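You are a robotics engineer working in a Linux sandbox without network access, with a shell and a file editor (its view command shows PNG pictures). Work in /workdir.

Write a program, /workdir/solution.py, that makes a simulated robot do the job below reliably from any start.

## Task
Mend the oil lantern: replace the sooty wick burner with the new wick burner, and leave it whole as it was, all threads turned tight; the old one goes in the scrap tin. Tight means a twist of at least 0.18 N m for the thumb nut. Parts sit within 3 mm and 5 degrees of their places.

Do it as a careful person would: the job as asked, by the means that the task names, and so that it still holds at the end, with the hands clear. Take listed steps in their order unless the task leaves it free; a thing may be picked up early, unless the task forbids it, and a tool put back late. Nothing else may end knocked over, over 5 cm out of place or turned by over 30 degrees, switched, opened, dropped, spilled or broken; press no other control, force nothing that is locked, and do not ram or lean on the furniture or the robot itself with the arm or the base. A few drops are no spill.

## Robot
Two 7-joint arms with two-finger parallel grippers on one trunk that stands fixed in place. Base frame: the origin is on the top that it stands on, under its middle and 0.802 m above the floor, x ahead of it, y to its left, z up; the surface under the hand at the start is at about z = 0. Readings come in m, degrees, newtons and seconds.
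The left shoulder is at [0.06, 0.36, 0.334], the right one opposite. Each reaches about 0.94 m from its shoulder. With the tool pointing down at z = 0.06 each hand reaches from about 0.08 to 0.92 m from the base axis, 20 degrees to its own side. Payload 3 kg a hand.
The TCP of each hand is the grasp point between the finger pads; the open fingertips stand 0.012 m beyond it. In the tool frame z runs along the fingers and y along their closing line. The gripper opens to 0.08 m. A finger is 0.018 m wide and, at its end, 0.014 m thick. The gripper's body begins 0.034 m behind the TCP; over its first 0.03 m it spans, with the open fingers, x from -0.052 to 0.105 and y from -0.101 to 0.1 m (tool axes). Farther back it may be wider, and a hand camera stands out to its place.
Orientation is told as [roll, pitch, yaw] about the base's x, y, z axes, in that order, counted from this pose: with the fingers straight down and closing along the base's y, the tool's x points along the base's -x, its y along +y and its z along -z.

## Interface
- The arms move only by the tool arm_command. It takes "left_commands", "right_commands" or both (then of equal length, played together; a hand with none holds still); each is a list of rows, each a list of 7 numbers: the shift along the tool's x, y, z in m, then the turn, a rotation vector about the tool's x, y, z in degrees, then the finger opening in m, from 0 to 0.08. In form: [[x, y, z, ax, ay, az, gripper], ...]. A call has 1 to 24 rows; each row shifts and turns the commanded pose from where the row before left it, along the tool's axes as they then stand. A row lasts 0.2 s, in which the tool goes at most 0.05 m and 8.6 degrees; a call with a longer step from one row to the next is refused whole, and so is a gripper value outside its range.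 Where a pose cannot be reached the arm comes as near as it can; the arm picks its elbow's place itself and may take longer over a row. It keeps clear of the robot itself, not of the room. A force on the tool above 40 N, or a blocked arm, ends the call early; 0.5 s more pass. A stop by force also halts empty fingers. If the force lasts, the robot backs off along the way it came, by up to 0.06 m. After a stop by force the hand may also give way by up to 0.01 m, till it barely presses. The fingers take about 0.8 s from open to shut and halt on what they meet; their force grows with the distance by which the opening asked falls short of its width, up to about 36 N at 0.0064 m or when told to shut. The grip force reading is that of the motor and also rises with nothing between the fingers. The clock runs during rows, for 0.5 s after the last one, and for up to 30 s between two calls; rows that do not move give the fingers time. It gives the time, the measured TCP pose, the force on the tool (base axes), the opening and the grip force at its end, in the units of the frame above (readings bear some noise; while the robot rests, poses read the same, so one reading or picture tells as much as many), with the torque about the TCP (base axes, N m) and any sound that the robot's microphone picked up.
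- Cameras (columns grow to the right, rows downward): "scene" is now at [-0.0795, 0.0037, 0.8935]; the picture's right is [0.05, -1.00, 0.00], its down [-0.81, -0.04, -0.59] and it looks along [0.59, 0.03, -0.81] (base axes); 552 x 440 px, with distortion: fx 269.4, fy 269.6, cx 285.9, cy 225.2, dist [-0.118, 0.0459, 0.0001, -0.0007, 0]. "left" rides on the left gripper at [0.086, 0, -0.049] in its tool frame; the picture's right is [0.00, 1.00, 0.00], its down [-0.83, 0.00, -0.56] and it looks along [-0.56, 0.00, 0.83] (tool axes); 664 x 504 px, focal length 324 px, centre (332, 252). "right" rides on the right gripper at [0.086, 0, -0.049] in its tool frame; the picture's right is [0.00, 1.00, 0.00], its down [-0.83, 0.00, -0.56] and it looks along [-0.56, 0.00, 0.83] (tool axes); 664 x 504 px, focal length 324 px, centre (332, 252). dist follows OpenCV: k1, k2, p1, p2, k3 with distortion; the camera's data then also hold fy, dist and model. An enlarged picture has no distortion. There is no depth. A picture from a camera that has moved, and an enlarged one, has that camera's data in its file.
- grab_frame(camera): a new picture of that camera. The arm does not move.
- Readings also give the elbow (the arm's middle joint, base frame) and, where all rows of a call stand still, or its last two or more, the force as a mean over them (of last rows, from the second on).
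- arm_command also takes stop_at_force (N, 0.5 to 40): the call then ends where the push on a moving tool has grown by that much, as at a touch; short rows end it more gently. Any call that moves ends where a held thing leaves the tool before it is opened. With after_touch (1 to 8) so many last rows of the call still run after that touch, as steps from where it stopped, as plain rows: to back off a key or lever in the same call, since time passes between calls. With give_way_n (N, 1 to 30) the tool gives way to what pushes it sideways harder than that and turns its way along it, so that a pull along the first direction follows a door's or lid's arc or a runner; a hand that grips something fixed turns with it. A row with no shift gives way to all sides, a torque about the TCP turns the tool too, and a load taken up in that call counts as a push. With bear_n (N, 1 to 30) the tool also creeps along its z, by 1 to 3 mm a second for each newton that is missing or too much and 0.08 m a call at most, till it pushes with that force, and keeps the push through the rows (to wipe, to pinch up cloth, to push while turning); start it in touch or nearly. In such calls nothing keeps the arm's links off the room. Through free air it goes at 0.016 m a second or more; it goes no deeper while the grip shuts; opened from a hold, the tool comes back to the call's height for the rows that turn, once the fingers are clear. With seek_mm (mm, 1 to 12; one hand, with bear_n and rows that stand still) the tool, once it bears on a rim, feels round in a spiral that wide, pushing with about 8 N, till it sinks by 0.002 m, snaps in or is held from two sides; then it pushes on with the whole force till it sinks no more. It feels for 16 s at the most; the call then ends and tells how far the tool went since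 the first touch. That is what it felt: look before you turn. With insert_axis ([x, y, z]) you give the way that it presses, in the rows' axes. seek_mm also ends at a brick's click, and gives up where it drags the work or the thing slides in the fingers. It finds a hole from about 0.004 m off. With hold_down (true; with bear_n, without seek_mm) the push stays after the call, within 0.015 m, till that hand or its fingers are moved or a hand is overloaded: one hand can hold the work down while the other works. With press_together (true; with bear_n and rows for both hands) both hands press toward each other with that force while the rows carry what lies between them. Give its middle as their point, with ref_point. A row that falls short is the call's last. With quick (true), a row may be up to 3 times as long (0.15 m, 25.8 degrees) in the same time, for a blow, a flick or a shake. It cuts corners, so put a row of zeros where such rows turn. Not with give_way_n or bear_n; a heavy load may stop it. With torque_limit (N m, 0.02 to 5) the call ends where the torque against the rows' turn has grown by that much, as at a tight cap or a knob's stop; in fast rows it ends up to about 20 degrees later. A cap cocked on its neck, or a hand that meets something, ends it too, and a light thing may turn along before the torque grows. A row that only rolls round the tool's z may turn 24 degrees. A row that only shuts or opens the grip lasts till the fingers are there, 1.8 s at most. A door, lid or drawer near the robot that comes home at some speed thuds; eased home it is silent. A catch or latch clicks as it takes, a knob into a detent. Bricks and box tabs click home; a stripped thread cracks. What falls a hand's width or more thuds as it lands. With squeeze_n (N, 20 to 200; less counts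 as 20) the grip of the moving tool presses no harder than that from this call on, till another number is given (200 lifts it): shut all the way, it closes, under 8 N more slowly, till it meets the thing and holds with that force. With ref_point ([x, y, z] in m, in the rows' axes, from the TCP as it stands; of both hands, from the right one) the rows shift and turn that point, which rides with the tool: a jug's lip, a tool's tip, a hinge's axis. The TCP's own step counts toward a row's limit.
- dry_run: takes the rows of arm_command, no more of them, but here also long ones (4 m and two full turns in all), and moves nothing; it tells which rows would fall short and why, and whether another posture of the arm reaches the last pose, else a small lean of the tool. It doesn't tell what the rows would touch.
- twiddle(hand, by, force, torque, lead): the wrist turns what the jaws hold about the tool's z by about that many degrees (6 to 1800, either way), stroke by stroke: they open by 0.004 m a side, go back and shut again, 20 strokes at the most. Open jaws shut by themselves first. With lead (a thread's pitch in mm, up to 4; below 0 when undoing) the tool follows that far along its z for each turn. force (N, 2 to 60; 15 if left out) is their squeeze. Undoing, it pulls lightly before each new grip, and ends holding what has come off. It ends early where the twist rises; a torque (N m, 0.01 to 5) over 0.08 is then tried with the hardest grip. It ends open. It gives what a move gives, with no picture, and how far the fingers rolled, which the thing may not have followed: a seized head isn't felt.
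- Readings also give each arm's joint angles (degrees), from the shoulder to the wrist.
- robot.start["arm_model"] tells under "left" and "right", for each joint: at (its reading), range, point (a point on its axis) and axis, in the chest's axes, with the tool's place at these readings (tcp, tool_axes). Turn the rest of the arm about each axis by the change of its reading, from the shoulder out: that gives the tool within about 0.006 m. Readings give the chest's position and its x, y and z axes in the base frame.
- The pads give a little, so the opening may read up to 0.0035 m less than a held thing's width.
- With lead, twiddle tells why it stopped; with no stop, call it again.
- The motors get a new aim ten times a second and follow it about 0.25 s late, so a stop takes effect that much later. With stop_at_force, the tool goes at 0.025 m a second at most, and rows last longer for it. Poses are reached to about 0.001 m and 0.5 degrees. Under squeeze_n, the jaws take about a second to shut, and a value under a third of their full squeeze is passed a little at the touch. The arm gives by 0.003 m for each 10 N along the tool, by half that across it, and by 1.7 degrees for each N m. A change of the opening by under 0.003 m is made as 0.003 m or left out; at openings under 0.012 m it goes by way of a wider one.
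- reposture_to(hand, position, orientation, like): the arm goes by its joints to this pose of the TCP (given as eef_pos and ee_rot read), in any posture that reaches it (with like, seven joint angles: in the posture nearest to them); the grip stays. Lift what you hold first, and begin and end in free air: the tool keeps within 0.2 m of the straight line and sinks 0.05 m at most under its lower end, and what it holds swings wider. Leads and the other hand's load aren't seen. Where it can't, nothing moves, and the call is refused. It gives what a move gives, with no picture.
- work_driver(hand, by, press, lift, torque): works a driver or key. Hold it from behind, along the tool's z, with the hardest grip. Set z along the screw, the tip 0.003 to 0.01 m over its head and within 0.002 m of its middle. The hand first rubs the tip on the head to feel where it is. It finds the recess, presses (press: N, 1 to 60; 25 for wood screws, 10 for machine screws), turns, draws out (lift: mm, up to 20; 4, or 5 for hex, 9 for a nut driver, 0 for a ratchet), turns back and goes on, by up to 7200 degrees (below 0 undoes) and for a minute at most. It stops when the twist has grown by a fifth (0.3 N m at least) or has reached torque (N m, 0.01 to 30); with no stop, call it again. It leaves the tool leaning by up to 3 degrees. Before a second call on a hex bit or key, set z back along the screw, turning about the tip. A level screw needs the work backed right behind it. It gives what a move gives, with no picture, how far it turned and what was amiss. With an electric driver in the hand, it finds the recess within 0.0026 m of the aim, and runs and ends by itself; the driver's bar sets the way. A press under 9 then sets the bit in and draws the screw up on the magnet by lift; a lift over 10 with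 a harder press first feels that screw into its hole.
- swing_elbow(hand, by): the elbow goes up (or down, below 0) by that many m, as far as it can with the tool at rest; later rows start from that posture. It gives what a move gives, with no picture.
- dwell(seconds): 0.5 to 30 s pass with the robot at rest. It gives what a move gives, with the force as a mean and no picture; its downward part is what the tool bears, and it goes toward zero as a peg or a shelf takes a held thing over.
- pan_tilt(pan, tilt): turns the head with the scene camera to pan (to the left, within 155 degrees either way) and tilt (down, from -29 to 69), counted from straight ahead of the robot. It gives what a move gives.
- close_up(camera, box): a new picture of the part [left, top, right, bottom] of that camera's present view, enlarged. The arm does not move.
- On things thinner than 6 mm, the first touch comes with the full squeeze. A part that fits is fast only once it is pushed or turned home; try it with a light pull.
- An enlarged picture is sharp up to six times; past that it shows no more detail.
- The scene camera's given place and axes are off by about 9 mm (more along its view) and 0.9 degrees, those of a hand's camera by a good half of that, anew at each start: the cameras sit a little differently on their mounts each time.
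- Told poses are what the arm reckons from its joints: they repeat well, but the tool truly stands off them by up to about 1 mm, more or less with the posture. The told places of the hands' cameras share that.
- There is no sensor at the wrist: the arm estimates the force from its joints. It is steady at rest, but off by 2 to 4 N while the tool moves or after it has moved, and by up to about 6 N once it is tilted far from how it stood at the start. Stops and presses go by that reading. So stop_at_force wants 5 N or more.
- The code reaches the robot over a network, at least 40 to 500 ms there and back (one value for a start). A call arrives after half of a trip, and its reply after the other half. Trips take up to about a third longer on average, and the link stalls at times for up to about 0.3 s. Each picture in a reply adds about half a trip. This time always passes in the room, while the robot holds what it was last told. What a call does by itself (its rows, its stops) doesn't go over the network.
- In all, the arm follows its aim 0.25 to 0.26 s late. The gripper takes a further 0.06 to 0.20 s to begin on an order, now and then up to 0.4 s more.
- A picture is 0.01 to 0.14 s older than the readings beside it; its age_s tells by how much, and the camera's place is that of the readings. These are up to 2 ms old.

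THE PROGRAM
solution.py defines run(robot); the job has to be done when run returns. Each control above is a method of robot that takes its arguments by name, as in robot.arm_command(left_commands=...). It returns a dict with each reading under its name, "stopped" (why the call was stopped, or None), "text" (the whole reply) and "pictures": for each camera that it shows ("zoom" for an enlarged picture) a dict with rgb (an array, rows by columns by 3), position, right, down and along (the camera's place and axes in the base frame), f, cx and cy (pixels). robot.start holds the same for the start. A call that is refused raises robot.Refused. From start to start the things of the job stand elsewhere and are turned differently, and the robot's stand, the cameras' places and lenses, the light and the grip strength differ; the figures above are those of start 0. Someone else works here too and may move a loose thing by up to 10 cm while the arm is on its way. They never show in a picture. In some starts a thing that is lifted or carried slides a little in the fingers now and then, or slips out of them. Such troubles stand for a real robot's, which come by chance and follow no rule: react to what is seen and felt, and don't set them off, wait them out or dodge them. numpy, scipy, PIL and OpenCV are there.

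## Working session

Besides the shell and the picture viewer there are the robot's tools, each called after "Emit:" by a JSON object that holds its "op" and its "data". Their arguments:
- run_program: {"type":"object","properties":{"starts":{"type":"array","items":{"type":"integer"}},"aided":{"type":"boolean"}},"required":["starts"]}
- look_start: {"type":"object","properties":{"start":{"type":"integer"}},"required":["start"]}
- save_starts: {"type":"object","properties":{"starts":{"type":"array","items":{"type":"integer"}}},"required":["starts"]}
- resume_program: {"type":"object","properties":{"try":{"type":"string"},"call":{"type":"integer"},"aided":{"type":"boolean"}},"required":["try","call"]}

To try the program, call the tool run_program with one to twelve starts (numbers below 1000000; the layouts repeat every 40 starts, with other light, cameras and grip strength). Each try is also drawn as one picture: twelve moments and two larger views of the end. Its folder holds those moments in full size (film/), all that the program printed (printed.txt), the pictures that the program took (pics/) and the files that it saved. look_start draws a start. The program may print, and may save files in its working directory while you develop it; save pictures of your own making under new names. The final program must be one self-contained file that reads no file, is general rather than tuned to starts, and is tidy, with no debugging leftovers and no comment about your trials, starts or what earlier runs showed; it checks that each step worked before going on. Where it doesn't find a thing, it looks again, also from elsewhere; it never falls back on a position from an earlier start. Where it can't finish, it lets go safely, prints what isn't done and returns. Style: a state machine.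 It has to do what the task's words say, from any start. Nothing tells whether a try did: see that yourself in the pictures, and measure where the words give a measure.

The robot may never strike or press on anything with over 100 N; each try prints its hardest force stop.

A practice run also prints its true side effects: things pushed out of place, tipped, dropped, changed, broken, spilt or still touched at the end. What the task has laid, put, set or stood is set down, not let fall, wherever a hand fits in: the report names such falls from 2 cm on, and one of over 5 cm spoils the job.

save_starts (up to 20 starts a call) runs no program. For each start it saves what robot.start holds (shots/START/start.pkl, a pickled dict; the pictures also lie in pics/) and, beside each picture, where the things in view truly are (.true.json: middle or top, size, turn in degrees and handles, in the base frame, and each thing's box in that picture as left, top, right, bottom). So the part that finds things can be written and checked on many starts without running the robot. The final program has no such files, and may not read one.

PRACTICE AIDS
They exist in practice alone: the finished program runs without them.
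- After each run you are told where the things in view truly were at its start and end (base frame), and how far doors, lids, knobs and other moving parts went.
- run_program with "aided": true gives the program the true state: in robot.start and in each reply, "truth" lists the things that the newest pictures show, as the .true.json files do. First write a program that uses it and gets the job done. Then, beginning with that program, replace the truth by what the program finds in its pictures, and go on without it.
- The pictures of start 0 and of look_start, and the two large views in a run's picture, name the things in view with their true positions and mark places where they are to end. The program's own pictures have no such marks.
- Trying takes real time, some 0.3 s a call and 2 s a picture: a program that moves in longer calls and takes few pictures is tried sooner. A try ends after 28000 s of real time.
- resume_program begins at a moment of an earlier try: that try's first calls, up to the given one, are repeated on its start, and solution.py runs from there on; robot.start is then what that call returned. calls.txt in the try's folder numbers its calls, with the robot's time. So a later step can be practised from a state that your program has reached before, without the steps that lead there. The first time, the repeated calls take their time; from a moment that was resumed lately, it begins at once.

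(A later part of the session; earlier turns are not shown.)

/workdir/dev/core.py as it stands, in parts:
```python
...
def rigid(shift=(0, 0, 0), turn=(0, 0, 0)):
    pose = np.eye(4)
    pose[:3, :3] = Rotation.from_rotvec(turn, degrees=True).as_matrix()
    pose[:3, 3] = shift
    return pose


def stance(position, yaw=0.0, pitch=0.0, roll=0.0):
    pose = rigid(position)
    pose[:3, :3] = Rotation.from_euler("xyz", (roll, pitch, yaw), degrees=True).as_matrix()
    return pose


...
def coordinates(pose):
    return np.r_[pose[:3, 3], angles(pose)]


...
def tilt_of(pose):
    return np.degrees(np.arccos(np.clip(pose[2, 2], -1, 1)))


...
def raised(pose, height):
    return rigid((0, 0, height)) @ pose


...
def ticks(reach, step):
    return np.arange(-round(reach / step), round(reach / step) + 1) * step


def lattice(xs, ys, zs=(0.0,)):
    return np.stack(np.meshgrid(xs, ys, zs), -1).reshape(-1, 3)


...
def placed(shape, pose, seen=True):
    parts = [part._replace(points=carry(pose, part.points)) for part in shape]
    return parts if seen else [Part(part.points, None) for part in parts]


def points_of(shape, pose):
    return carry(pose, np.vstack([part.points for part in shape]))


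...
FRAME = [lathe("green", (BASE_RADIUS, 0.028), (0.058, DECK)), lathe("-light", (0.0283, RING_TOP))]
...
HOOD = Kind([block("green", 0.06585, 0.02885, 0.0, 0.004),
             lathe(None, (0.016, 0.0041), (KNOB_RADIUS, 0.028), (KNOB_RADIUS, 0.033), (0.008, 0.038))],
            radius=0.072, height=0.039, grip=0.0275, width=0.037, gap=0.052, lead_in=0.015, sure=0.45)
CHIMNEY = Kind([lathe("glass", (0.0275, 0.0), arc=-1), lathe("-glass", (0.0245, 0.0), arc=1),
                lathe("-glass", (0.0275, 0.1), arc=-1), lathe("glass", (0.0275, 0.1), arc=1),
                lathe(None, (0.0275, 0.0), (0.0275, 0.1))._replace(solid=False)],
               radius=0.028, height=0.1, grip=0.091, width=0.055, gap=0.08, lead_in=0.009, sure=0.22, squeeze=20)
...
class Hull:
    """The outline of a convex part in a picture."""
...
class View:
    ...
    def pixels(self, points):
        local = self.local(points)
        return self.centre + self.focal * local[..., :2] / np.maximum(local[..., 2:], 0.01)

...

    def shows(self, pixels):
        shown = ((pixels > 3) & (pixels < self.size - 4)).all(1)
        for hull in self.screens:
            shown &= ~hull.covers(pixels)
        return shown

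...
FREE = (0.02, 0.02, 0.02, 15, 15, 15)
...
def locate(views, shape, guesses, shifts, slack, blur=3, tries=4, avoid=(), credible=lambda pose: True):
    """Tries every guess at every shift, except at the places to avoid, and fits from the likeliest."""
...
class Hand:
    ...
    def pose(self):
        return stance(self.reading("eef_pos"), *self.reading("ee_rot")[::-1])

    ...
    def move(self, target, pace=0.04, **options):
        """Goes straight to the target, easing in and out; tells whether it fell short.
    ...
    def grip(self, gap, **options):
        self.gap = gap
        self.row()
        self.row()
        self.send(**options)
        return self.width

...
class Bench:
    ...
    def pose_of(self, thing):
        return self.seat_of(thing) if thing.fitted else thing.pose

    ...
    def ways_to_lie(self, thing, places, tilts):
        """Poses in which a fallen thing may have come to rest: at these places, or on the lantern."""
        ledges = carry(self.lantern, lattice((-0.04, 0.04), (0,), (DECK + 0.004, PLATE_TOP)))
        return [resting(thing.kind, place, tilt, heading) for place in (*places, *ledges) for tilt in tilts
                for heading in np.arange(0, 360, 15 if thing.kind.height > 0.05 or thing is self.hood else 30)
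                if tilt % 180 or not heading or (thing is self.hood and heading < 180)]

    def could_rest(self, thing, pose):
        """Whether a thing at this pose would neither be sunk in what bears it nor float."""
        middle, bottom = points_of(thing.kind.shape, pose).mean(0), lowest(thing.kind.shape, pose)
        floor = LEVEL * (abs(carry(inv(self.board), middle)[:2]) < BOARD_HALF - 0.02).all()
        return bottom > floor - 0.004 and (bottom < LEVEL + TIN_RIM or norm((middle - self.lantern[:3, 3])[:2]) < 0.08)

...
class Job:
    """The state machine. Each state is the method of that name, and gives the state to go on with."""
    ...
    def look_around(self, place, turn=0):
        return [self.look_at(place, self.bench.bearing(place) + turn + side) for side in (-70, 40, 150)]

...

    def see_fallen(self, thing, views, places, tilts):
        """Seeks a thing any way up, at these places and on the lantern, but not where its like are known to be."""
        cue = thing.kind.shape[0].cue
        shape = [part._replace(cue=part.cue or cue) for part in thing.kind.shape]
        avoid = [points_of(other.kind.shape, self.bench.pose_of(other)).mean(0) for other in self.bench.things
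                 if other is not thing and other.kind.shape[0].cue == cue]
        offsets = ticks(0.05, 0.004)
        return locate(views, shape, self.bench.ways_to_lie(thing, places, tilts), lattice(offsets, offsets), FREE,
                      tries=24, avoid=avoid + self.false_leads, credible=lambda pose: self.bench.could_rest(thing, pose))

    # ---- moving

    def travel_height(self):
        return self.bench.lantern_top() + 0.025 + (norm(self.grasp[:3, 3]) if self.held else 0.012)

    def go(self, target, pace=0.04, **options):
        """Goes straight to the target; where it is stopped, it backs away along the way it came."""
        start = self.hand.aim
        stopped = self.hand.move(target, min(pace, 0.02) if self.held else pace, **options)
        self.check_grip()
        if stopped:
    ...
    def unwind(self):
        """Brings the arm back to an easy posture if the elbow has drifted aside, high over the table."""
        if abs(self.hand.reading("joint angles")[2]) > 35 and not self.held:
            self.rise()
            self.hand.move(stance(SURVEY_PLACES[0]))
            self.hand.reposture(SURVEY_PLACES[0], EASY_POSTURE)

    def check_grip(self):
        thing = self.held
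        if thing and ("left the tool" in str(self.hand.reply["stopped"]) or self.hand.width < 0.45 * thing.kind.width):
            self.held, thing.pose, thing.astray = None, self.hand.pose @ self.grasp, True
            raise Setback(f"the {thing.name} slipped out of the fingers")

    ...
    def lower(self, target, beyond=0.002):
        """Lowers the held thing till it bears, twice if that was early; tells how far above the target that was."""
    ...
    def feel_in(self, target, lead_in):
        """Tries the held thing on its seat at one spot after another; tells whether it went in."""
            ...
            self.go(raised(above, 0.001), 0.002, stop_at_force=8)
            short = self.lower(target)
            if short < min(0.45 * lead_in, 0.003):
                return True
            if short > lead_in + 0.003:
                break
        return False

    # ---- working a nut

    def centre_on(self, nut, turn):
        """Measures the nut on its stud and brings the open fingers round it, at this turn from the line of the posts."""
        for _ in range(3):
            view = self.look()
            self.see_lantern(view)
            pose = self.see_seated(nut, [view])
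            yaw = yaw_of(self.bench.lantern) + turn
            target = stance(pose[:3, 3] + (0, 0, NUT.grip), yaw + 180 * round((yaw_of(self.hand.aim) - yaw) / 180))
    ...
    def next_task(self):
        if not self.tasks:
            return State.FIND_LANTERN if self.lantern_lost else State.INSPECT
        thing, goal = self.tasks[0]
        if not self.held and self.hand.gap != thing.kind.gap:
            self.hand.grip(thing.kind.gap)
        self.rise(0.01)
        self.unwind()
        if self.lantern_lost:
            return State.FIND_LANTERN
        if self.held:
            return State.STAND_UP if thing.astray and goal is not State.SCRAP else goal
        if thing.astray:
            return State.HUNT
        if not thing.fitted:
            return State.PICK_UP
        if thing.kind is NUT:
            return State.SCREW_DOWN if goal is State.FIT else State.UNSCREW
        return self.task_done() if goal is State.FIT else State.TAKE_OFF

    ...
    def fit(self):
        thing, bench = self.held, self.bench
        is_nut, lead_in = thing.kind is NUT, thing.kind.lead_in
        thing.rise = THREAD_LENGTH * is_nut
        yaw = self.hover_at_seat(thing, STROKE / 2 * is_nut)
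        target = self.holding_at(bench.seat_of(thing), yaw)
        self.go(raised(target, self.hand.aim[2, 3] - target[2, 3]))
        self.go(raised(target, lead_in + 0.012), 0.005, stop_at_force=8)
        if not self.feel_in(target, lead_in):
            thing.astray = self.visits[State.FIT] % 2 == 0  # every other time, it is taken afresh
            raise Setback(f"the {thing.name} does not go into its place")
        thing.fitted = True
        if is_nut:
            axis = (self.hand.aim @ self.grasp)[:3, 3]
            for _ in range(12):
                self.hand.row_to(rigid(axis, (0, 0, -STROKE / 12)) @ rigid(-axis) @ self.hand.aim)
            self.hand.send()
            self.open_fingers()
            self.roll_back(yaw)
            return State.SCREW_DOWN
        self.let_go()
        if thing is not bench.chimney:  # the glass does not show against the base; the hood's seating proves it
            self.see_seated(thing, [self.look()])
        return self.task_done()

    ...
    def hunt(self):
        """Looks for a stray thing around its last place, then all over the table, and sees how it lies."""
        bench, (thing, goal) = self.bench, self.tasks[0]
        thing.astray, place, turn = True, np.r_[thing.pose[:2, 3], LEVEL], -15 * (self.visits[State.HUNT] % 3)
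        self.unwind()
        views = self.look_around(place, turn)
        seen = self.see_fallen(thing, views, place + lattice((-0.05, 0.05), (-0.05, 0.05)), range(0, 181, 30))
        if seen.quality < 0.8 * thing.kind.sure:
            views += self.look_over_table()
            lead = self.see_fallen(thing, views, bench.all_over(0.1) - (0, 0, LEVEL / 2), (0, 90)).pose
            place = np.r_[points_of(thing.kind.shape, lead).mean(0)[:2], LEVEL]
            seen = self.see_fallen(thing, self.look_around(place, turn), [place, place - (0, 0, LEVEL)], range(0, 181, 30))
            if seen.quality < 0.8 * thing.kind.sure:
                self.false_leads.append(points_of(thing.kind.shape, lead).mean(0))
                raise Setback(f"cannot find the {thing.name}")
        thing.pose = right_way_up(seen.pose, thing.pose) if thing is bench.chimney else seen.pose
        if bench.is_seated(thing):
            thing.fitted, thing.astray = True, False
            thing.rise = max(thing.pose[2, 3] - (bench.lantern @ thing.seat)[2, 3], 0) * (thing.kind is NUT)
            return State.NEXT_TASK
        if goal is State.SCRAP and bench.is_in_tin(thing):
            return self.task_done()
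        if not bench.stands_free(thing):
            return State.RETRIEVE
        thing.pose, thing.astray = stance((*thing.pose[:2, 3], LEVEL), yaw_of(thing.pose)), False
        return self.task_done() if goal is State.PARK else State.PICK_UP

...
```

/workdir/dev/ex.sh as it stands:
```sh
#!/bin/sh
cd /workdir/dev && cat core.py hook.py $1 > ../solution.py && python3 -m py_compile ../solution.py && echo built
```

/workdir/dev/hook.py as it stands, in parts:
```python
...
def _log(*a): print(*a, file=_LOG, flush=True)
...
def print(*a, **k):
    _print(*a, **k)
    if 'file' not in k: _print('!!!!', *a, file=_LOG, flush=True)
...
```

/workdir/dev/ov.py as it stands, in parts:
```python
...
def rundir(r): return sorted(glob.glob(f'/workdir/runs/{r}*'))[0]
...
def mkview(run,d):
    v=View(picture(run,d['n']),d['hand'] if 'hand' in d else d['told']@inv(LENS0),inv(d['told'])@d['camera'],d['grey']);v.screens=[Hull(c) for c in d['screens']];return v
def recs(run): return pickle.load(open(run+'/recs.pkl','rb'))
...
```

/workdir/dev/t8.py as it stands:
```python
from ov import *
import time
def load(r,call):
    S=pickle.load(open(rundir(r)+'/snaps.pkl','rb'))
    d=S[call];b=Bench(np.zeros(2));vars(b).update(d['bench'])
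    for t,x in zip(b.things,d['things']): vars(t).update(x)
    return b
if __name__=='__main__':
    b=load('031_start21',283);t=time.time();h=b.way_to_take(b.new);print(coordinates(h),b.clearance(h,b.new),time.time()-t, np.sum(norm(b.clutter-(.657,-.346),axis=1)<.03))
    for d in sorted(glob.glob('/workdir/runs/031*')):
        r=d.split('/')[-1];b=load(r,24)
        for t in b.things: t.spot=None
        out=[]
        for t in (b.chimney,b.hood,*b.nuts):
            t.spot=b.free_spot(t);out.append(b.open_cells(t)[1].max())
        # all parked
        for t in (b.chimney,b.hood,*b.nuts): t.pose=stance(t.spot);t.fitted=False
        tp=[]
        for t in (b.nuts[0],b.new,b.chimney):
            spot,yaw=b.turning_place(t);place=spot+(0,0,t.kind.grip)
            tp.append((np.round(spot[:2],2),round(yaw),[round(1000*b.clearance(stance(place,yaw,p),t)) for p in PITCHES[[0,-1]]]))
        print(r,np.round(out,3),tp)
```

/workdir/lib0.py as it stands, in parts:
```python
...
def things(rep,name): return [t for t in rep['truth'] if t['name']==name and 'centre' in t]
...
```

View /workdir/v/m1.png

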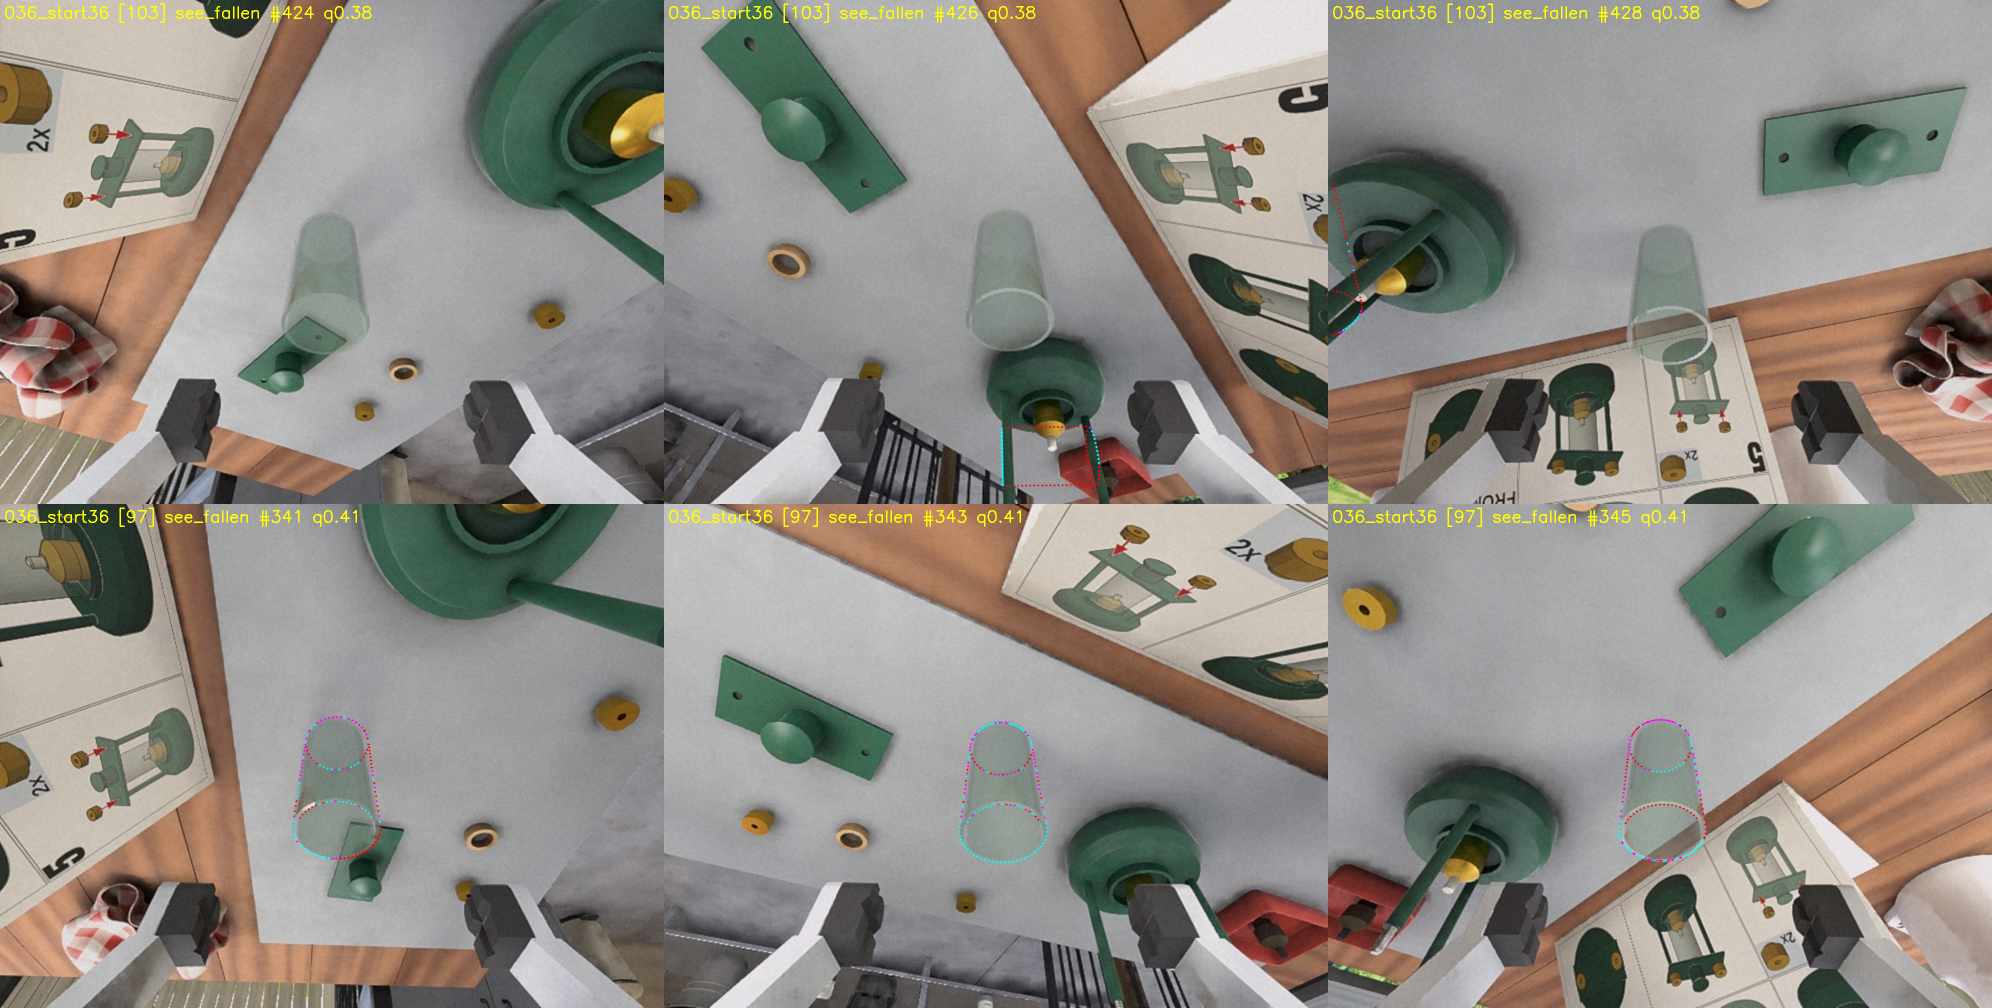

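```bash
cd /workdir/dev; python3 - <<'E'
c=open('core.py').read()
def rep(old,new,n=1):
    global c
    assert c.count(old)==n,(c.count(old),old)
    c=c.replace(old,new)
rep('''    def shows(self, pixels):
''','''    def paint_out(self, points):
        """Paints a convex thing over with the board's grey."""
        corners = Hull(self.pixels(points)).corners.astype(np.int32)
        cv2.fillConvexPoly(self.rgb, corners, (1, 1, 1))
        cv2.polylines(self.rgb, [corners], True, (1, 1, 1), 10)
        self.cues = {}

    def shows(self, pixels):
''')
a=c.index('    def see_fallen(self');b=c.index('    # ---- moving')
c=c[:a]+'''    def see_fallen(self, thing, views, places, tilts):
        """Seeks a thing any way up, at these places and on the lantern, but not where its like are known to be."""
        bench, cue = self.bench, thing.kind.shape[0].cue
        shape = [part._replace(cue=part.cue or cue) for part in thing.kind.shape]
        avoid = [points_of(other.kind.shape, bench.pose_of(other)).mean(0) for other in bench.things
                 if other is not thing and other.kind.shape[0].cue == cue]
        if cue in ("green", "glass"):
            greens = placed(FRAME, bench.lantern) + placed(HOOD.shape, bench.pose_of(bench.hood)) * (thing is not bench.hood)
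            for view, part in product(views, greens):
                view.paint_out(part.points)

        def credible(pose):
            in_view = sum(view.shows(view.pixels(points_of(shape, pose))).mean() for view in views)
            return bench.could_rest(thing, pose) * min(in_view / 2, 1)

        offsets = ticks(0.05, 0.004)
        return locate(views, shape, bench.ways_to_lie(thing, places, tilts), lattice(offsets, offsets), FREE,
                      tries=24, avoid=avoid + self.false_leads, credible=credible)

'''+c[b:]
rep('''    # ---- working a nut
''','''    def dip_in(self, target):
        """Leads the chimney into its ring edge first, so that the ring's wall centres it; tells whether it went in."""
        edge = target @ self.grasp @ rigid((0, 0.0275, 0))

        def tilted(slide, lift, tilt):
            return edge @ rigid((0, slide, lift), (-tilt, 0, 0)) @ inv(edge) @ target

        self.go(tilted(-0.004, CHIMNEY.lead_in + 0.004, 10), 0.003, stop_at_force=8)
        self.lower(tilted(-0.004, 0.005, 10))
        lift = self.hand.pose[2, 3] - tilted(-0.004, 0, 10)[2, 3] + 0.0005
        for slide, tilt in ((0.001, 10), (0.0015, 5), (0.002, 0)):
            self.go(tilted(slide, lift, tilt), 0.002, stop_at_force=12)
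        return self.lower(target) < 0.003

    # ---- working a nut
''')
rep('''        if not self.feel_in(target, lead_in):
''','''        if not (self.dip_in(target) if thing is bench.chimney else self.feel_in(target, lead_in)):
''')
open('core.py','w').write(c)
E
cat > t12.py <<'E'
from t8 import *
import re,core
from multiprocessing import Pool
def one(a):
    r,i,name,T=a
    run=rundir(r);rec=recs(run)[i];S=pickle.load(open(run+'/snaps.pkl','rb'))
    call=max(k for k in S if k<rec['views'][0]['n']);b=load(r,call);t=b.things[S[call]['tasks'][0][0]]
    j=Job.__new__(Job);j.bench=b;j.false_leads=[];b.ways_to_lie=lambda *a:rec['args'][0]
    s=j.see_fallen(t,[mkview(run,d) for d in rec['views']],None,None)
    return f"{r} [{i}] {len(rec['views'])}v old q{rec['q']:.2f} {np.round(points_of(t.kind.shape,rec['pose']).mean(0)*1000)} new q{s.quality:.2f} {np.round(points_of(t.kind.shape,s.pose).mean(0)*1000)} t{tilt_of(s.pose):.0f} T {T}"
jobs=[]
for d in sum([sorted(glob.glob(f'/workdir/runs/{r}*')) for r in sys.argv[2:]],[]):
    n=0
    for l in open(d+'/log.txt'):
        if l.startswith('=='): name=l.split()[2]
        if re.match(r'#\d+ T',l): T=l
        if 'see_fallen' in l and name in sys.argv[1].split(',') and n<5:
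            n+=1;k={'chimney':'ch','hood':'hd'}.get(name,'n');jobs.append((d.split('/')[-1],int(l.split('[')[1].split(']')[0]),name,re.findall(k+r'\(.*?\)',T)))
with Pool(4) as p: print('\n'.join(p.map(one,jobs)))
E
nproc; time python3 t12.py chimney,hood 036 034
```

```text
2
036_start0 [84] 3v old q0.17 [ 573. -231.   57.] new q0.13 [ 467. -270.   58.] t125 T ['ch(427,-244,-11 y-174 t94)']
036_start0 [85] 6v old q0.46 [ 427. -245.   31.] new q0.46 [ 427. -245.   31.] t86 T ['ch(427,-244,-11 y-174 t94)']
036_start0 [86] 3v old q0.47 [ 426. -244.   32.] new q0.47 [ 426. -244.   32.] t86 T ['ch(427,-244,-11 y-174 t94)']
036_start0 [87] 3v old q0.55 [ 427. -245.   31.] new q0.55 [ 427. -245.   31.] t86 T ['ch(427,-244,-11 y-174 t94)']
036_start0 [88] 3v old q0.52 [ 427. -245.   31.] new q0.52 [ 427. -245.   31.] t86 T ['ch(427,-244,-11 y-174 t94)']
036_start31 [96] 3v old q0.54 [ 691. -122.   37.] new q0.55 [ 690. -123.   37.] t90 T ['ch(691,-123,4 y-76 t90)']
036_start31 [97] 3v old q0.65 [ 622. -496.   37.] new q0.65 [ 622. -496.   37.] t90 T ['ch(621,-497,4 y-104 t90)']
036_start31 [98] 3v old q0.52 [ 663. -506.   59.] new q0.52 [ 663. -506.   59.] t179 T ['ch(663,-506,10 y59)']
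036_start32 [82] 3v old q0.18 [499. -46.  60.] new q0.14 [606. -92.  64.] t31 T ['ch(650,-73,0 y122 t90)']
036_start32 [83] 3v old q0.12 [497. -82.  35.] new q0.13 [462. -81. 182.] t95 T ['ch(650,-73,0 y122 t90)']
036_start32 [84] 6v old q0.48 [651. -74.  38.] new q0.46 [651. -73.  39.] t89 T ['ch(650,-73,0 y122 t90)']
036_start32 [85] 3v old q0.49 [650. -72.  38.] new q0.50 [650. -73.  38.] t90 T ['ch(650,-73,0 y122 t90)']
036_start32 [86] 3v old q0.59 [ 496. -480.   38.] new q0.59 [ 496. -480.   38.] t90 T ['ch(496,-480,0 y76 t90)']
036_start33 [96] 3v old q0.48 [ 566. -163.   60.] new q0.45 [ 566. -163.   60.] t1 T ['ch(565,-164,10 y77)']
036_start34 [94] 3v old q0.40 [571.  81.  60.] new q0.40 [571.  81.  60.] t1 T ['ch(572,80,10 y-171)']
036_start34 [97] 3v old q0.39 [577.  74.  61.] new q0.39 [578.  74.  60.] t179 T ['ch(577,73,10 y-172)']
036_start34 [103] 3v old q0.52 [ 576. -456.   59.] new q0.52 [ 576. -456.   59.] t179 T ['ch(575,-457,10 y144)']
036_start36 [96] 3v old q0.40 [ 518. -188.   38.] new q0.42 [ 518. -188.   38.] t91 T ['ch(517,-188,8 y160 t90)']
036_start36 [97] 3v old q0.41 [ 493. -261.   59.] new q0.42 [ 493. -261.   59.] t179 T ['ch(491,-261,10 y18)']
036_start36 [103] 3v old q0.38 [590. -39.  79.] new q0.37 [ 483. -263.   61.] t1 T ['ch(483,-263,10 y16)']
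036_start36 [104] 3v old q0.20 [ 574. -116.   34.] new q0.15 [555. -96. 183.] t90 T ['ch(483,-263,10 y16)']
036_start36 [105] 3v old q0.14 [586. -98.  59.] new q0.19 [ 562. -134.  184.] t88 T ['ch(483,-263,10 y16)']
036_start38 [92] 3v old q0.36 [ 575. -188.   60.] new q0.35 [ 575. -188.   59.] t179 T ['ch(573,-189,10 y155)']
036_start39 [84] 3v old q0.41 [631. -19.  60.] new q0.41 [631. -19.  60.] t1 T ['ch(631,-20,10 y75)']
034_start25 [98] 3v old q0.44 [633.  14.  60.] new q0.44 [633.  14.  60.] t0 T ['ch(633,14,10 y60)']
034_start26 [83] 3v old q0.83 [455. -19.  25.] new q0.83 [455. -19.  25.] t155 T ['hd(454,-17,-6 y33 t155)']
034_start26 [84] 3v old q0.89 [452. -21.  24.] new q0.89 [452. -21.  24.] t154 T ['hd(451,-19,-7 y33 t154)']
034_start26 [85] 3v old q0.85 [447. -20.  24.] new q0.85 [447. -20.  24.] t154 T ['hd(446,-18,-7 y32 t155)']
034_start26 [86] 3v old q0.88 [444. -21.  24.] new q0.88 [444. -21.  24.] t154 T ['hd(443,-20,-7 y31 t154)']
034_start26 [87] 3v old q0.88 [447. -20.  24.] new q0.88 [447. -20.  24.] t154 T ['hd(446,-18,-6 y26 t155)']
real	5m7.687s
user	9m57.644s
sys	0m0.880s
```

```bash
cd /workdir/dev; python3 - <<'E'
c=open('core.py').read()
def rep(old,new,n=1):
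    global c
    assert c.count(old)==n,(c.count(old),old)
    c=c.replace(old,new)
rep('''        self.unwind()
        views = self.look_around(place, turn)
''','''        enough = max(0.8 * thing.kind.sure, CHIMNEY.sure)
        self.unwind()
        views = self.look_around(place, turn)
''')
rep('if seen.quality < 0.8 * thing.kind.sure:','if seen.quality < enough:',2)
open('core.py','w').write(c)
E
cat > inj2.py <<'E'

# ======== test drops over the lantern ========
_PLAN = None
def _plan(s):
    rng = np.random.default_rng(int(abs(s.robot.start['right_eef_pos'][0]) * 1e4) + _SEED)
    return {int(10 - k): rng.uniform(0.1, 1) for k in rng.choice(_TASKS, _COUNT, replace=False)}
_go = Job.go
def _go2(s, target, pace=0.04, **o):
    global _PLAN
    if _PLAN is None: _PLAN = _plan(s); _log('plan', _PLAN)
    way = (target - s.hand.aim)[:3, 3]
    if s.held and abs(way[2]) > 0.021 and norm(way[:2]) < 0.01 and len(s.tasks) in _PLAN and norm((target - s.bench.lantern)[:2, 3]) < 0.07:
        share = _PLAN.pop(len(s.tasks))
        c = coordinates(s.hand.aim); c += share * (coordinates(target) - c)
        _go(s, stance(c[:3], *c[3:]), pace)
        if s.held:
            s.hand.grip(min(s.held.kind.gap + 0.01, 0.08)); s.hand.move(raised(s.hand.aim, max(0.03, s.travel_height() - s.hand.aim[2, 3]))); s.hand.grip(0.0)
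            _log('TESTDROP', s.held.name, share)
            s.held.pose = stance(c[:3], *c[3:]) @ s.grasp
            s.check_grip()
    return _go(s, target, pace, **o)
Job.go = _go2
_SEED, _COUNT, _TASKS = 0, 3, list(range(10))
E
./ex.sh inj2.py
```

```text
built
```

Emit:
{"op": "run_program", "data": {"starts": [1,2,3,4,5,6,7,8], "aided": true}}

```text
start 1: the program ran to its end; ended at 1622 s after 880 calls; force stops 0; side effects: none; picture: runs/037_start1/film.png
truly, at the start (base frame, m): lantern base middle [0.691, -0.18, 0.088], turned 62.0 degrees; new wick burner middle [0.713, -0.441, 0.033], turned 78.0 degrees; glass chimney middle [0.691, -0.18, 0.1], turned 62.0 degrees; lantern hood middle [0.691, -0.18, 0.17], turned 62.0 degrees; thumb nut middle [0.667, -0.226, 0.163], turned 62.0 degrees; thumb nut middle [0.716, -0.134, 0.163], turned 62.0 degrees; sooty wick burner middle [0.691, -0.18, 0.073], turned 62.0 degrees; scrap tin top [0.657, 0.163, 0.014], turned 89.0 degrees; scrap tin middle [0.657, 0.163, 0.025], turned 89.0 degrees; lantern leaflet middle [0.301, -0.24, 0.133], turned 98.0 degrees; grey work board middle [0.639, -0.166, 0.01], turned 89.0 degrees
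truly, at the end (base frame, m): lantern base middle [0.746, -0.167, 0.088], turned 77.0 degrees; new wick burner middle [0.746, -0.167, 0.073], turned 59.0 degrees; glass chimney middle [0.746, -0.167, 0.1], turned 72.0 degrees; lantern hood middle [0.747, -0.168, 0.17], turned 77.0 degrees; thumb nut middle [0.734, -0.218, 0.163], turned -129.0 degrees; thumb nut middle [0.758, -0.117, 0.163], turned -131.0 degrees; sooty wick burner middle [0.662, 0.168, 0.037], turned 153.0 degrees; scrap tin top [0.657, 0.164, 0.014], turned 89.0 degrees; lantern leaflet middle [0.301, -0.24, 0.133], turned 98.0 degrees
UNSCREW: the second thumb nut slipped out of the fingers
TAKE_OFF: the lantern is not where it was
TAKE_OFF: the sooty burner slipped out of the fingers
FIT: the new burner slipped out of the fingers
The lantern is mended.

start 2: the program ran to its end; ended at 1480 s after 541 calls; force stops 0; side effects: none; picture: runs/037_start2/film.png
truly, at the start (base frame, m): lantern base middle [0.734, -0.133, 0.088], turned 72.0 degrees; new wick burner middle [0.595, -0.326, 0.033], turned 41.0 degrees; glass chimney middle [0.734, -0.133, 0.1], turned 72.0 degrees; lantern hood middle [0.734, -0.133, 0.17], turned 72.0 degrees; thumb nut middle [0.718, -0.182, 0.163], turned 72.0 degrees; thumb nut middle [0.75, -0.083, 0.163], turned 72.0 degrees; sooty wick burner middle [0.734, -0.133, 0.073], turned 72.0 degrees; scrap tin top [0.655, 0.21, 0.014], turned 90.0 degrees; lantern leaflet middle [0.334, -0.122, 0.133], turned 88.0 degrees; scrap tin middle [0.655, 0.21, 0.025], turned 90.0 degrees; grey work board middle [0.64, -0.12, 0.01], turned 90.0 degrees
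truly, at the end (base frame, m): lantern base middle [0.777, -0.094, 0.088], turned 50.0 degrees; new wick burner middle [0.595, -0.326, 0.033], turned 41.0 degrees; glass chimney middle [0.777, -0.094, 0.1], turned 44.0 degrees; lantern hood middle [0.777, -0.094, 0.171], turned 50.0 degrees; thumb nut middle [0.745, -0.419, 0.018], turned -37.0 degrees; thumb nut middle [0.81, -0.054, 0.163], turned 50.0 degrees; sooty wick burner middle [0.777, -0.094, 0.073], turned 50.0 degrees; scrap tin top [0.655, 0.21, 0.014], turned 90.0 degrees; lantern leaflet middle [0.334, -0.122, 0.133], turned 88.0 degrees
UNSCREW: the first thumb nut slipped out of the fingers
UNSCREW: the lantern is not where it was
UNSCREW: the lantern is not where it was
UNSCREW: the lantern is not where it was
UNSCREW: the lantern is not where it was
UNSCREW: the lantern is not where it was
UNSCREW: cannot make out the second thumb nut on its seat
RETRIEVE: the second thumb nut slipped out of the fingers
RETRIEVE: the fingers did not close on the second thumb nut
RETRIEVE: the fingers did not close on the second thumb nut
RETRIEVE: the fingers did not close on the second thumb nut
RETRIEVE: the fingers did not close on the second thumb nut
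RETRIEVE: the fingers did not close on the second thumb nut
RETRIEVE: the fingers did not close on the second thumb nut
RETRIEVE: the fingers did not close on the second thumb nut
RETRIEVE: the fingers did not close on the second thumb nut
RETRIEVE: the fingers did not close on the second thumb nut
RETRIEVE: the fingers did not close on the second thumb nut
RETRIEVE: the fingers did not close on the second thumb nut
RETRIEVE: the fingers did not close on the second thumb nut
RETRIEVE: the fingers did not close on the second thumb nut
RETRIEVE: the fingers did not close on the second thumb nut
RETRIEVE: the fingers did not close on the second thumb nut
Not done: park the second thumb nut.
Not done: park the hood.
Not done: park the chimney.
Not done: scrap the sooty burner.
Not done: fit the new burner.
Not done: fit the chimney.
Not done: fit the hood.
Not done: fit the first thumb nut.
Not done: fit the second thumb nut.

start 3: the program ran to its end; ended at 1828 s after 852 calls; force stops 0; side effects: none; picture: runs/037_start3/film.png
truly, at the start (base frame, m): lantern base middle [0.676, -0.103, 0.088], turned 74.0 degrees; new wick burner middle [0.756, -0.332, 0.033], turned 176.0 degrees; glass chimney middle [0.676, -0.103, 0.1], turned 74.0 degrees; lantern hood middle [0.676, -0.103, 0.17], turned 74.0 degrees; thumb nut middle [0.661, -0.153, 0.163], turned 74.0 degrees; thumb nut middle [0.69, -0.053, 0.163], turned 74.0 degrees; sooty wick burner middle [0.676, -0.103, 0.073], turned 74.0 degrees; scrap tin top [0.647, 0.211, 0.014], turned 91.0 degrees; scrap tin middle [0.647, 0.211, 0.025], turned 91.0 degrees; lantern leaflet middle [0.299, -0.169, 0.133], turned 92.0 degrees; grey work board middle [0.635, -0.119, 0.01],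 turned 91.0 degrees
truly, at the end (base frame, m): lantern base middle [0.677, -0.108, 0.088], turned 71.0 degrees; new wick burner middle [0.678, -0.108, 0.073], turned -123.0 degrees; glass chimney middle [0.678, -0.108, 0.1], turned 120.0 degrees; lantern hood middle [0.678, -0.107, 0.17], turned 72.0 degrees; thumb nut middle [0.661, -0.157, 0.163], turned 138.0 degrees; thumb nut middle [0.694, -0.059, 0.163], turned 154.0 degrees; sooty wick burner middle [0.653, 0.217, 0.037], turned 37.0 degrees; scrap tin top [0.647, 0.211, 0.014], turned 91.0 degrees; lantern leaflet middle [0.299, -0.169, 0.133], turned 92.0 degrees
FIT: the chimney slipped out of the fingers
STAND_UP: the hand was stopped on its way
FIT: the first thumb nut slipped out of the fingers
PICK_UP: the second thumb nut does not stand where it should
The lantern is mended.

start 4: the program ran to its end; ended at 1587 s after 581 calls; force stops 6, the hardest at 58 N; side effects: none; picture: runs/037_start4/film.png
truly, at the start (base frame, m): lantern base middle [0.553, -0.078, 0.088], turned 109.0 degrees; new wick burner middle [0.712, -0.188, 0.033], turned 153.0 degrees; glass chimney middle [0.553, -0.078, 0.1], turned 109.0 degrees; lantern hood middle [0.553, -0.078, 0.17], turned 109.0 degrees; thumb nut middle [0.57, -0.128, 0.163], turned 109.0 degrees; thumb nut middle [0.536, -0.029, 0.163], turned 109.0 degrees; sooty wick burner middle [0.553, -0.078, 0.073], turned 109.0 degrees; scrap tin top [0.597, 0.16, 0.014], turned 90.0 degrees; scrap tin middle [0.597, 0.16, 0.025], turned 90.0 degrees; grey work board middle [0.583, -0.17, 0.01], turned 90.0 degrees
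truly, at the end (base frame, m): lantern base middle [0.712, -0.448, 0.088], turned -18.0 degrees; new wick burner middle [0.499, 0.052, 0.029], turned 97.0 degrees; glass chimney middle [0.712, -0.448, 0.1], turned -21.0 degrees; lantern hood middle [0.713, -0.449, 0.171], turned -19.0 degrees; thumb nut middle [0.7, -0.259, 0.018], turned -179.0 degrees; thumb nut middle [0.762, -0.465, 0.163], turned 57.0 degrees; sooty wick burner middle [0.713, -0.449, 0.073], turned -19.0 degrees; scrap tin top [0.597, 0.16, 0.014], turned 90.0 degrees; lantern leaflet middle [0.25, -0.123, 0.133], turned 82.0 degrees
UNSCREW: the first thumb nut slipped out of the fingers
UNSCREW: the lantern is not where it was
UNSCREW: cannot make out the second thumb nut on its seat
RETRIEVE: the hand was stopped on its way
STAND_UP: the hand was stopped on its way
STAND_UP: the hand was stopped on its way
STAND_UP: the hand was stopped on its way
STAND_UP: the second thumb nut slipped out of the fingers
STAND_UP: the hand was stopped on its way
HUNT: cannot find the second thumb nut
HUNT: the hand was stopped on its way
HUNT: cannot find the second thumb nut
HUNT: the hand was stopped on its way
HUNT: the hand was stopped on its way
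HUNT: cannot find the second thumb nut
HUNT: the hand was stopped on its way
HUNT: the hand was stopped on its way
HUNT: the hand was stopped on its way
HUNT: the hand was stopped on its way
HUNT: the hand was stopped on its way
HUNT: the hand was stopped on its way
HUNT: the hand was stopped on its way
HUNT: the hand was stopped on its way
Not done: park the second thumb nut.
Not done: park the hood.
Not done: park the chimney.
Not done: scrap the sooty burner.
Not done: fit the new burner.
Not done: fit the chimney.
Not done: fit the hood.
Not done: fit the first thumb nut.
Not done: fit the second thumb nut.

start 5: the program ran to its end; ended at 567 s after 387 calls; force stops 0; side effects: lantern nut0 is still touched; picture: runs/037_start5/film.png
truly, at the start (base frame, m): lantern base middle [0.559, -0.052, 0.088], turned 107.0 degrees; new wick burner middle [0.639, -0.433, 0.033], turned -135.0 degrees; glass chimney middle [0.559, -0.052, 0.1], turned 107.0 degrees; lantern hood middle [0.559, -0.052, 0.17], turned 107.0 degrees; thumb nut middle [0.575, -0.101, 0.163], turned 107.0 degrees; thumb nut middle [0.543, -0.002, 0.163], turned 107.0 degrees; sooty wick burner middle [0.559, -0.052, 0.073], turned 107.0 degrees; scrap tin top [0.607, 0.178, 0.014], turned 90.0 degrees; scrap tin middle [0.607, 0.178, 0.025], turned 90.0 degrees; grey work board middle [0.59, -0.152, 0.01], turned 90.0 degrees; lantern leaflet middle [0.269, -0.105, 0.133], turned 87.0 degrees
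truly, at the end (base frame, m): lantern base middle [0.587, -0.154, 0.088], turned -75.0 degrees; new wick burner middle [0.639, -0.433, 0.033], turned -135.0 degrees; glass chimney middle [0.586, -0.154, 0.1], turned -80.0 degrees; lantern hood middle [0.587, -0.154, 0.171], turned -75.0 degrees; thumb nut middle [0.578, -0.106, 0.222], turned -10.0 degrees; thumb nut middle [0.6, -0.204, 0.163], turned -75.0 degrees; sooty wick burner middle [0.586, -0.153, 0.073], turned -76.0 degrees; scrap tin top [0.607, 0.178, 0.014], turned 90.0 degrees; grey work board middle [0.59, -0.152, 0.01], turned 90.0 degrees; lantern leaflet middle [0.269, -0.105, 0.133], turned 87.0 degrees; scrap tin middle [0.607, 0.178, 0.025], turned 90.0 degrees
UNSCREW: the first thumb nut slipped out of the fingers
UNSCREW: the lantern is not where it was
PARK: the hand was stopped on its way
PARK: the hand was stopped on its way
PARK: the hand was stopped on its way
PARK: the hand was stopped on its way
PARK: the hand was stopped on its way
PARK: the hand was stopped on its way
PARK: the hand was stopped on its way
PARK: the hand was stopped on its way
PARK: the hand was stopped on its way
PARK: the hand was stopped on its way
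PARK: the hand was stopped on its way
PARK: the hand was stopped on its way
PARK: the hand was stopped on its way
PARK: the hand was stopped on its way
PARK: the hand was stopped on its way
PARK: the hand was stopped on its way
Not done: park the first thumb nut.
Not done: park the second thumb nut.
Not done: park the hood.
Not done: park the chimney.
Not done: scrap the sooty burner.
Not done: fit the new burner.
Not done: fit the chimney.
Not done: fit the hood.
Not done: fit the first thumb nut.
Not done: fit the second thumb nut.
WITHDRAW: the hand was stopped on its way
WITHDRAW: the hand was stopped on its way
WITHDRAW: the hand was stopped on its way
WITHDRAW: the hand was stopped on its way
WITHDRAW: the hand was stopped on its way
WITHDRAW: the hand was stopped on its way
WITHDRAW: the hand was stopped on its way
WITHDRAW: the hand was stopped on its way
WITHDRAW: the hand was stopped on its way
WITHDRAW: the hand was stopped on its way
WITHDRAW: the hand was stopped on its way
WITHDRAW: the hand was stopped on its way
WITHDRAW: the hand was stopped on its way
WITHDRAW: the hand was stopped on its way
WITHDRAW: the hand was stopped on its way
WITHDRAW: the hand was stopped on its way

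start 6: the program ran to its end; ended at 1509 s after 806 calls; force stops 0; side effects: none; picture: runs/037_start6/film.png
truly, at the start (base frame, m): lantern base middle [0.647, -0.085, 0.088], turned 82.0 degrees; new wick burner middle [0.505, -0.101, 0.033], turned 61.0 degrees; glass chimney middle [0.647, -0.085, 0.1], turned 82.0 degrees; lantern hood middle [0.647, -0.085, 0.17], turned 82.0 degrees; thumb nut middle [0.64, -0.137, 0.163], turned 82.0 degrees; thumb nut middle [0.655, -0.034, 0.163], turned 82.0 degrees; sooty wick burner middle [0.647, -0.085, 0.073], turned 82.0 degrees; scrap tin top [0.6, 0.229, 0.014], turned 90.0 degrees; scrap tin middle [0.6, 0.229, 0.025], turned 90.0 degrees; grey work board middle [0.585, -0.101, 0.01], turned 90.0 degrees
truly, at the end (base frame, m): lantern base middle [0.692, -0.052, 0.088], turned 85.0 degrees; new wick burner middle [0.693, -0.051, 0.073], turned -19.0 degrees; glass chimney middle [0.692, -0.051, 0.1], turned 78.0 degrees; lantern hood middle [0.693, -0.052, 0.17], turned 85.0 degrees; thumb nut middle [0.688, -0.104, 0.163], turned 143.0 degrees; thumb nut middle [0.697, 0.0, 0.163], turned -127.0 degrees; sooty wick burner middle [0.603, 0.233, 0.037], turned 143.0 degrees; scrap tin top [0.6, 0.229, 0.014], turned 90.0 degrees
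UNSCREW: the second thumb nut slipped out of the fingers
TAKE_OFF: the lantern is not where it was
FIT: the first thumb nut slipped out of the fingers
FIT: the second thumb nut slipped out of the fingers
The lantern is mended.

start 7: the program ran to its end; ended at 2169 s after 957 calls; force stops 0; side effects: none; picture: runs/037_start7/film.png
truly, at the start (base frame, m): lantern base middle [0.627, -0.085, 0.088], turned 48.0 degrees; new wick burner middle [0.733, -0.407, 0.033], turned 168.0 degrees; glass chimney middle [0.627, -0.085, 0.1], turned 48.0 degrees; lantern hood middle [0.627, -0.085, 0.17], turned 48.0 degrees; thumb nut middle [0.592, -0.124, 0.163], turned 48.0 degrees; thumb nut middle [0.661, -0.046, 0.163], turned 48.0 degrees; sooty wick burner middle [0.627, -0.085, 0.073], turned 48.0 degrees; scrap tin top [0.655, 0.21, 0.014], turned 90.0 degrees; scrap tin middle [0.655, 0.21, 0.025], turned 90.0 degrees; grey work board middle [0.64, -0.12, 0.01], turned 90.0 degrees; lantern leaflet middle [0.298, -0.086, 0.133], turned 78.0 degrees
truly, at the end (base frame, m): lantern base middle [0.628, -0.078, 0.088], turned 52.0 degrees; new wick burner middle [0.628, -0.078, 0.073], turned -142.0 degrees; glass chimney middle [0.628, -0.077, 0.1], turned 51.0 degrees; lantern hood middle [0.629, -0.078, 0.17], turned 52.0 degrees; thumb nut middle [0.595, -0.119, 0.163], turned -147.0 degrees; thumb nut middle [0.66, -0.037, 0.163], turned 59.0 degrees; sooty wick burner middle [0.664, 0.219, 0.037], turned 36.0 degrees; scrap tin top [0.655, 0.21, 0.014], turned 90.0 degrees; lantern leaflet middle [0.298, -0.086, 0.133], turned 78.0 degrees
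UNSCREW: the first thumb nut slipped out of the fingers
STAND_UP: the first thumb nut slipped out of the fingers
RETRIEVE: the first thumb nut slipped out of the fingers
HUNT: the hand was stopped on its way
NEXT_TASK: the hand was stopped on its way
NEXT_TASK: the hand was stopped on its way
STAND_UP: the first thumb nut slipped out of the fingers
STAND_UP: the first thumb nut slipped out of the fingers
RETRIEVE: the first thumb nut slipped out of the fingers
RETRIEVE: the hand was stopped on its way
UNSCREW: the second thumb nut slipped out of the fingers
STAND_UP: the hand was stopped on its way
FIT: the new burner slipped out of the fingers
The lantern is mended.

start 8: the program ran to its end; ended at 2015 s after 886 calls; force stops 0; side effects: none; picture: runs/037_start8/film.png
truly, at the start (base frame, m): lantern base middle [0.588, -0.051, 0.088], turned 82.0 degrees; new wick burner middle [0.684, -0.234, 0.033], turned -71.0 degrees; glass chimney middle [0.588, -0.051, 0.1], turned 82.0 degrees; lantern hood middle [0.588, -0.051, 0.17], turned 82.0 degrees; thumb nut middle [0.58, -0.102, 0.163], turned 82.0 degrees; thumb nut middle [0.596, 0.001, 0.163], turned 82.0 degrees; sooty wick burner middle [0.588, -0.051, 0.073], turned 82.0 degrees; scrap tin top [0.647, 0.159, 0.014], turned 90.0 degrees; lantern leaflet middle [0.281, -0.119, 0.133], turned 99.0 degrees; scrap tin middle [0.647, 0.159, 0.025], turned 90.0 degrees; grey work board middle [0.631, -0.171, 0.01], turned 90.0 degrees
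truly, at the end (base frame, m): lantern base middle [0.616, -0.1, 0.088], turned -84.0 degrees; new wick burner middle [0.616, -0.1, 0.073], turned -111.0 degrees; glass chimney middle [0.617, -0.1, 0.1], turned -88.0 degrees; lantern hood middle [0.617, -0.1, 0.17], turned -84.0 degrees; thumb nut middle [0.611, -0.048, 0.163], turned 55.0 degrees; thumb nut middle [0.622, -0.152, 0.163], turned -139.0 degrees; sooty wick burner middle [0.651, 0.162, 0.037], turned -37.0 degrees; scrap tin top [0.647, 0.159, 0.014], turned 90.0 degrees; lantern leaflet middle [0.281, -0.119, 0.133], turned 99.0 degrees
UNSCREW: the first thumb nut slipped out of the fingers
UNSCREW: the lantern is not where it was
TAKE_OFF: the lantern is not where it was
FIT: the new burner slipped out of the fingers
PICK_UP: the fingers did not close on the first thumb nut
The lantern is mended.
```

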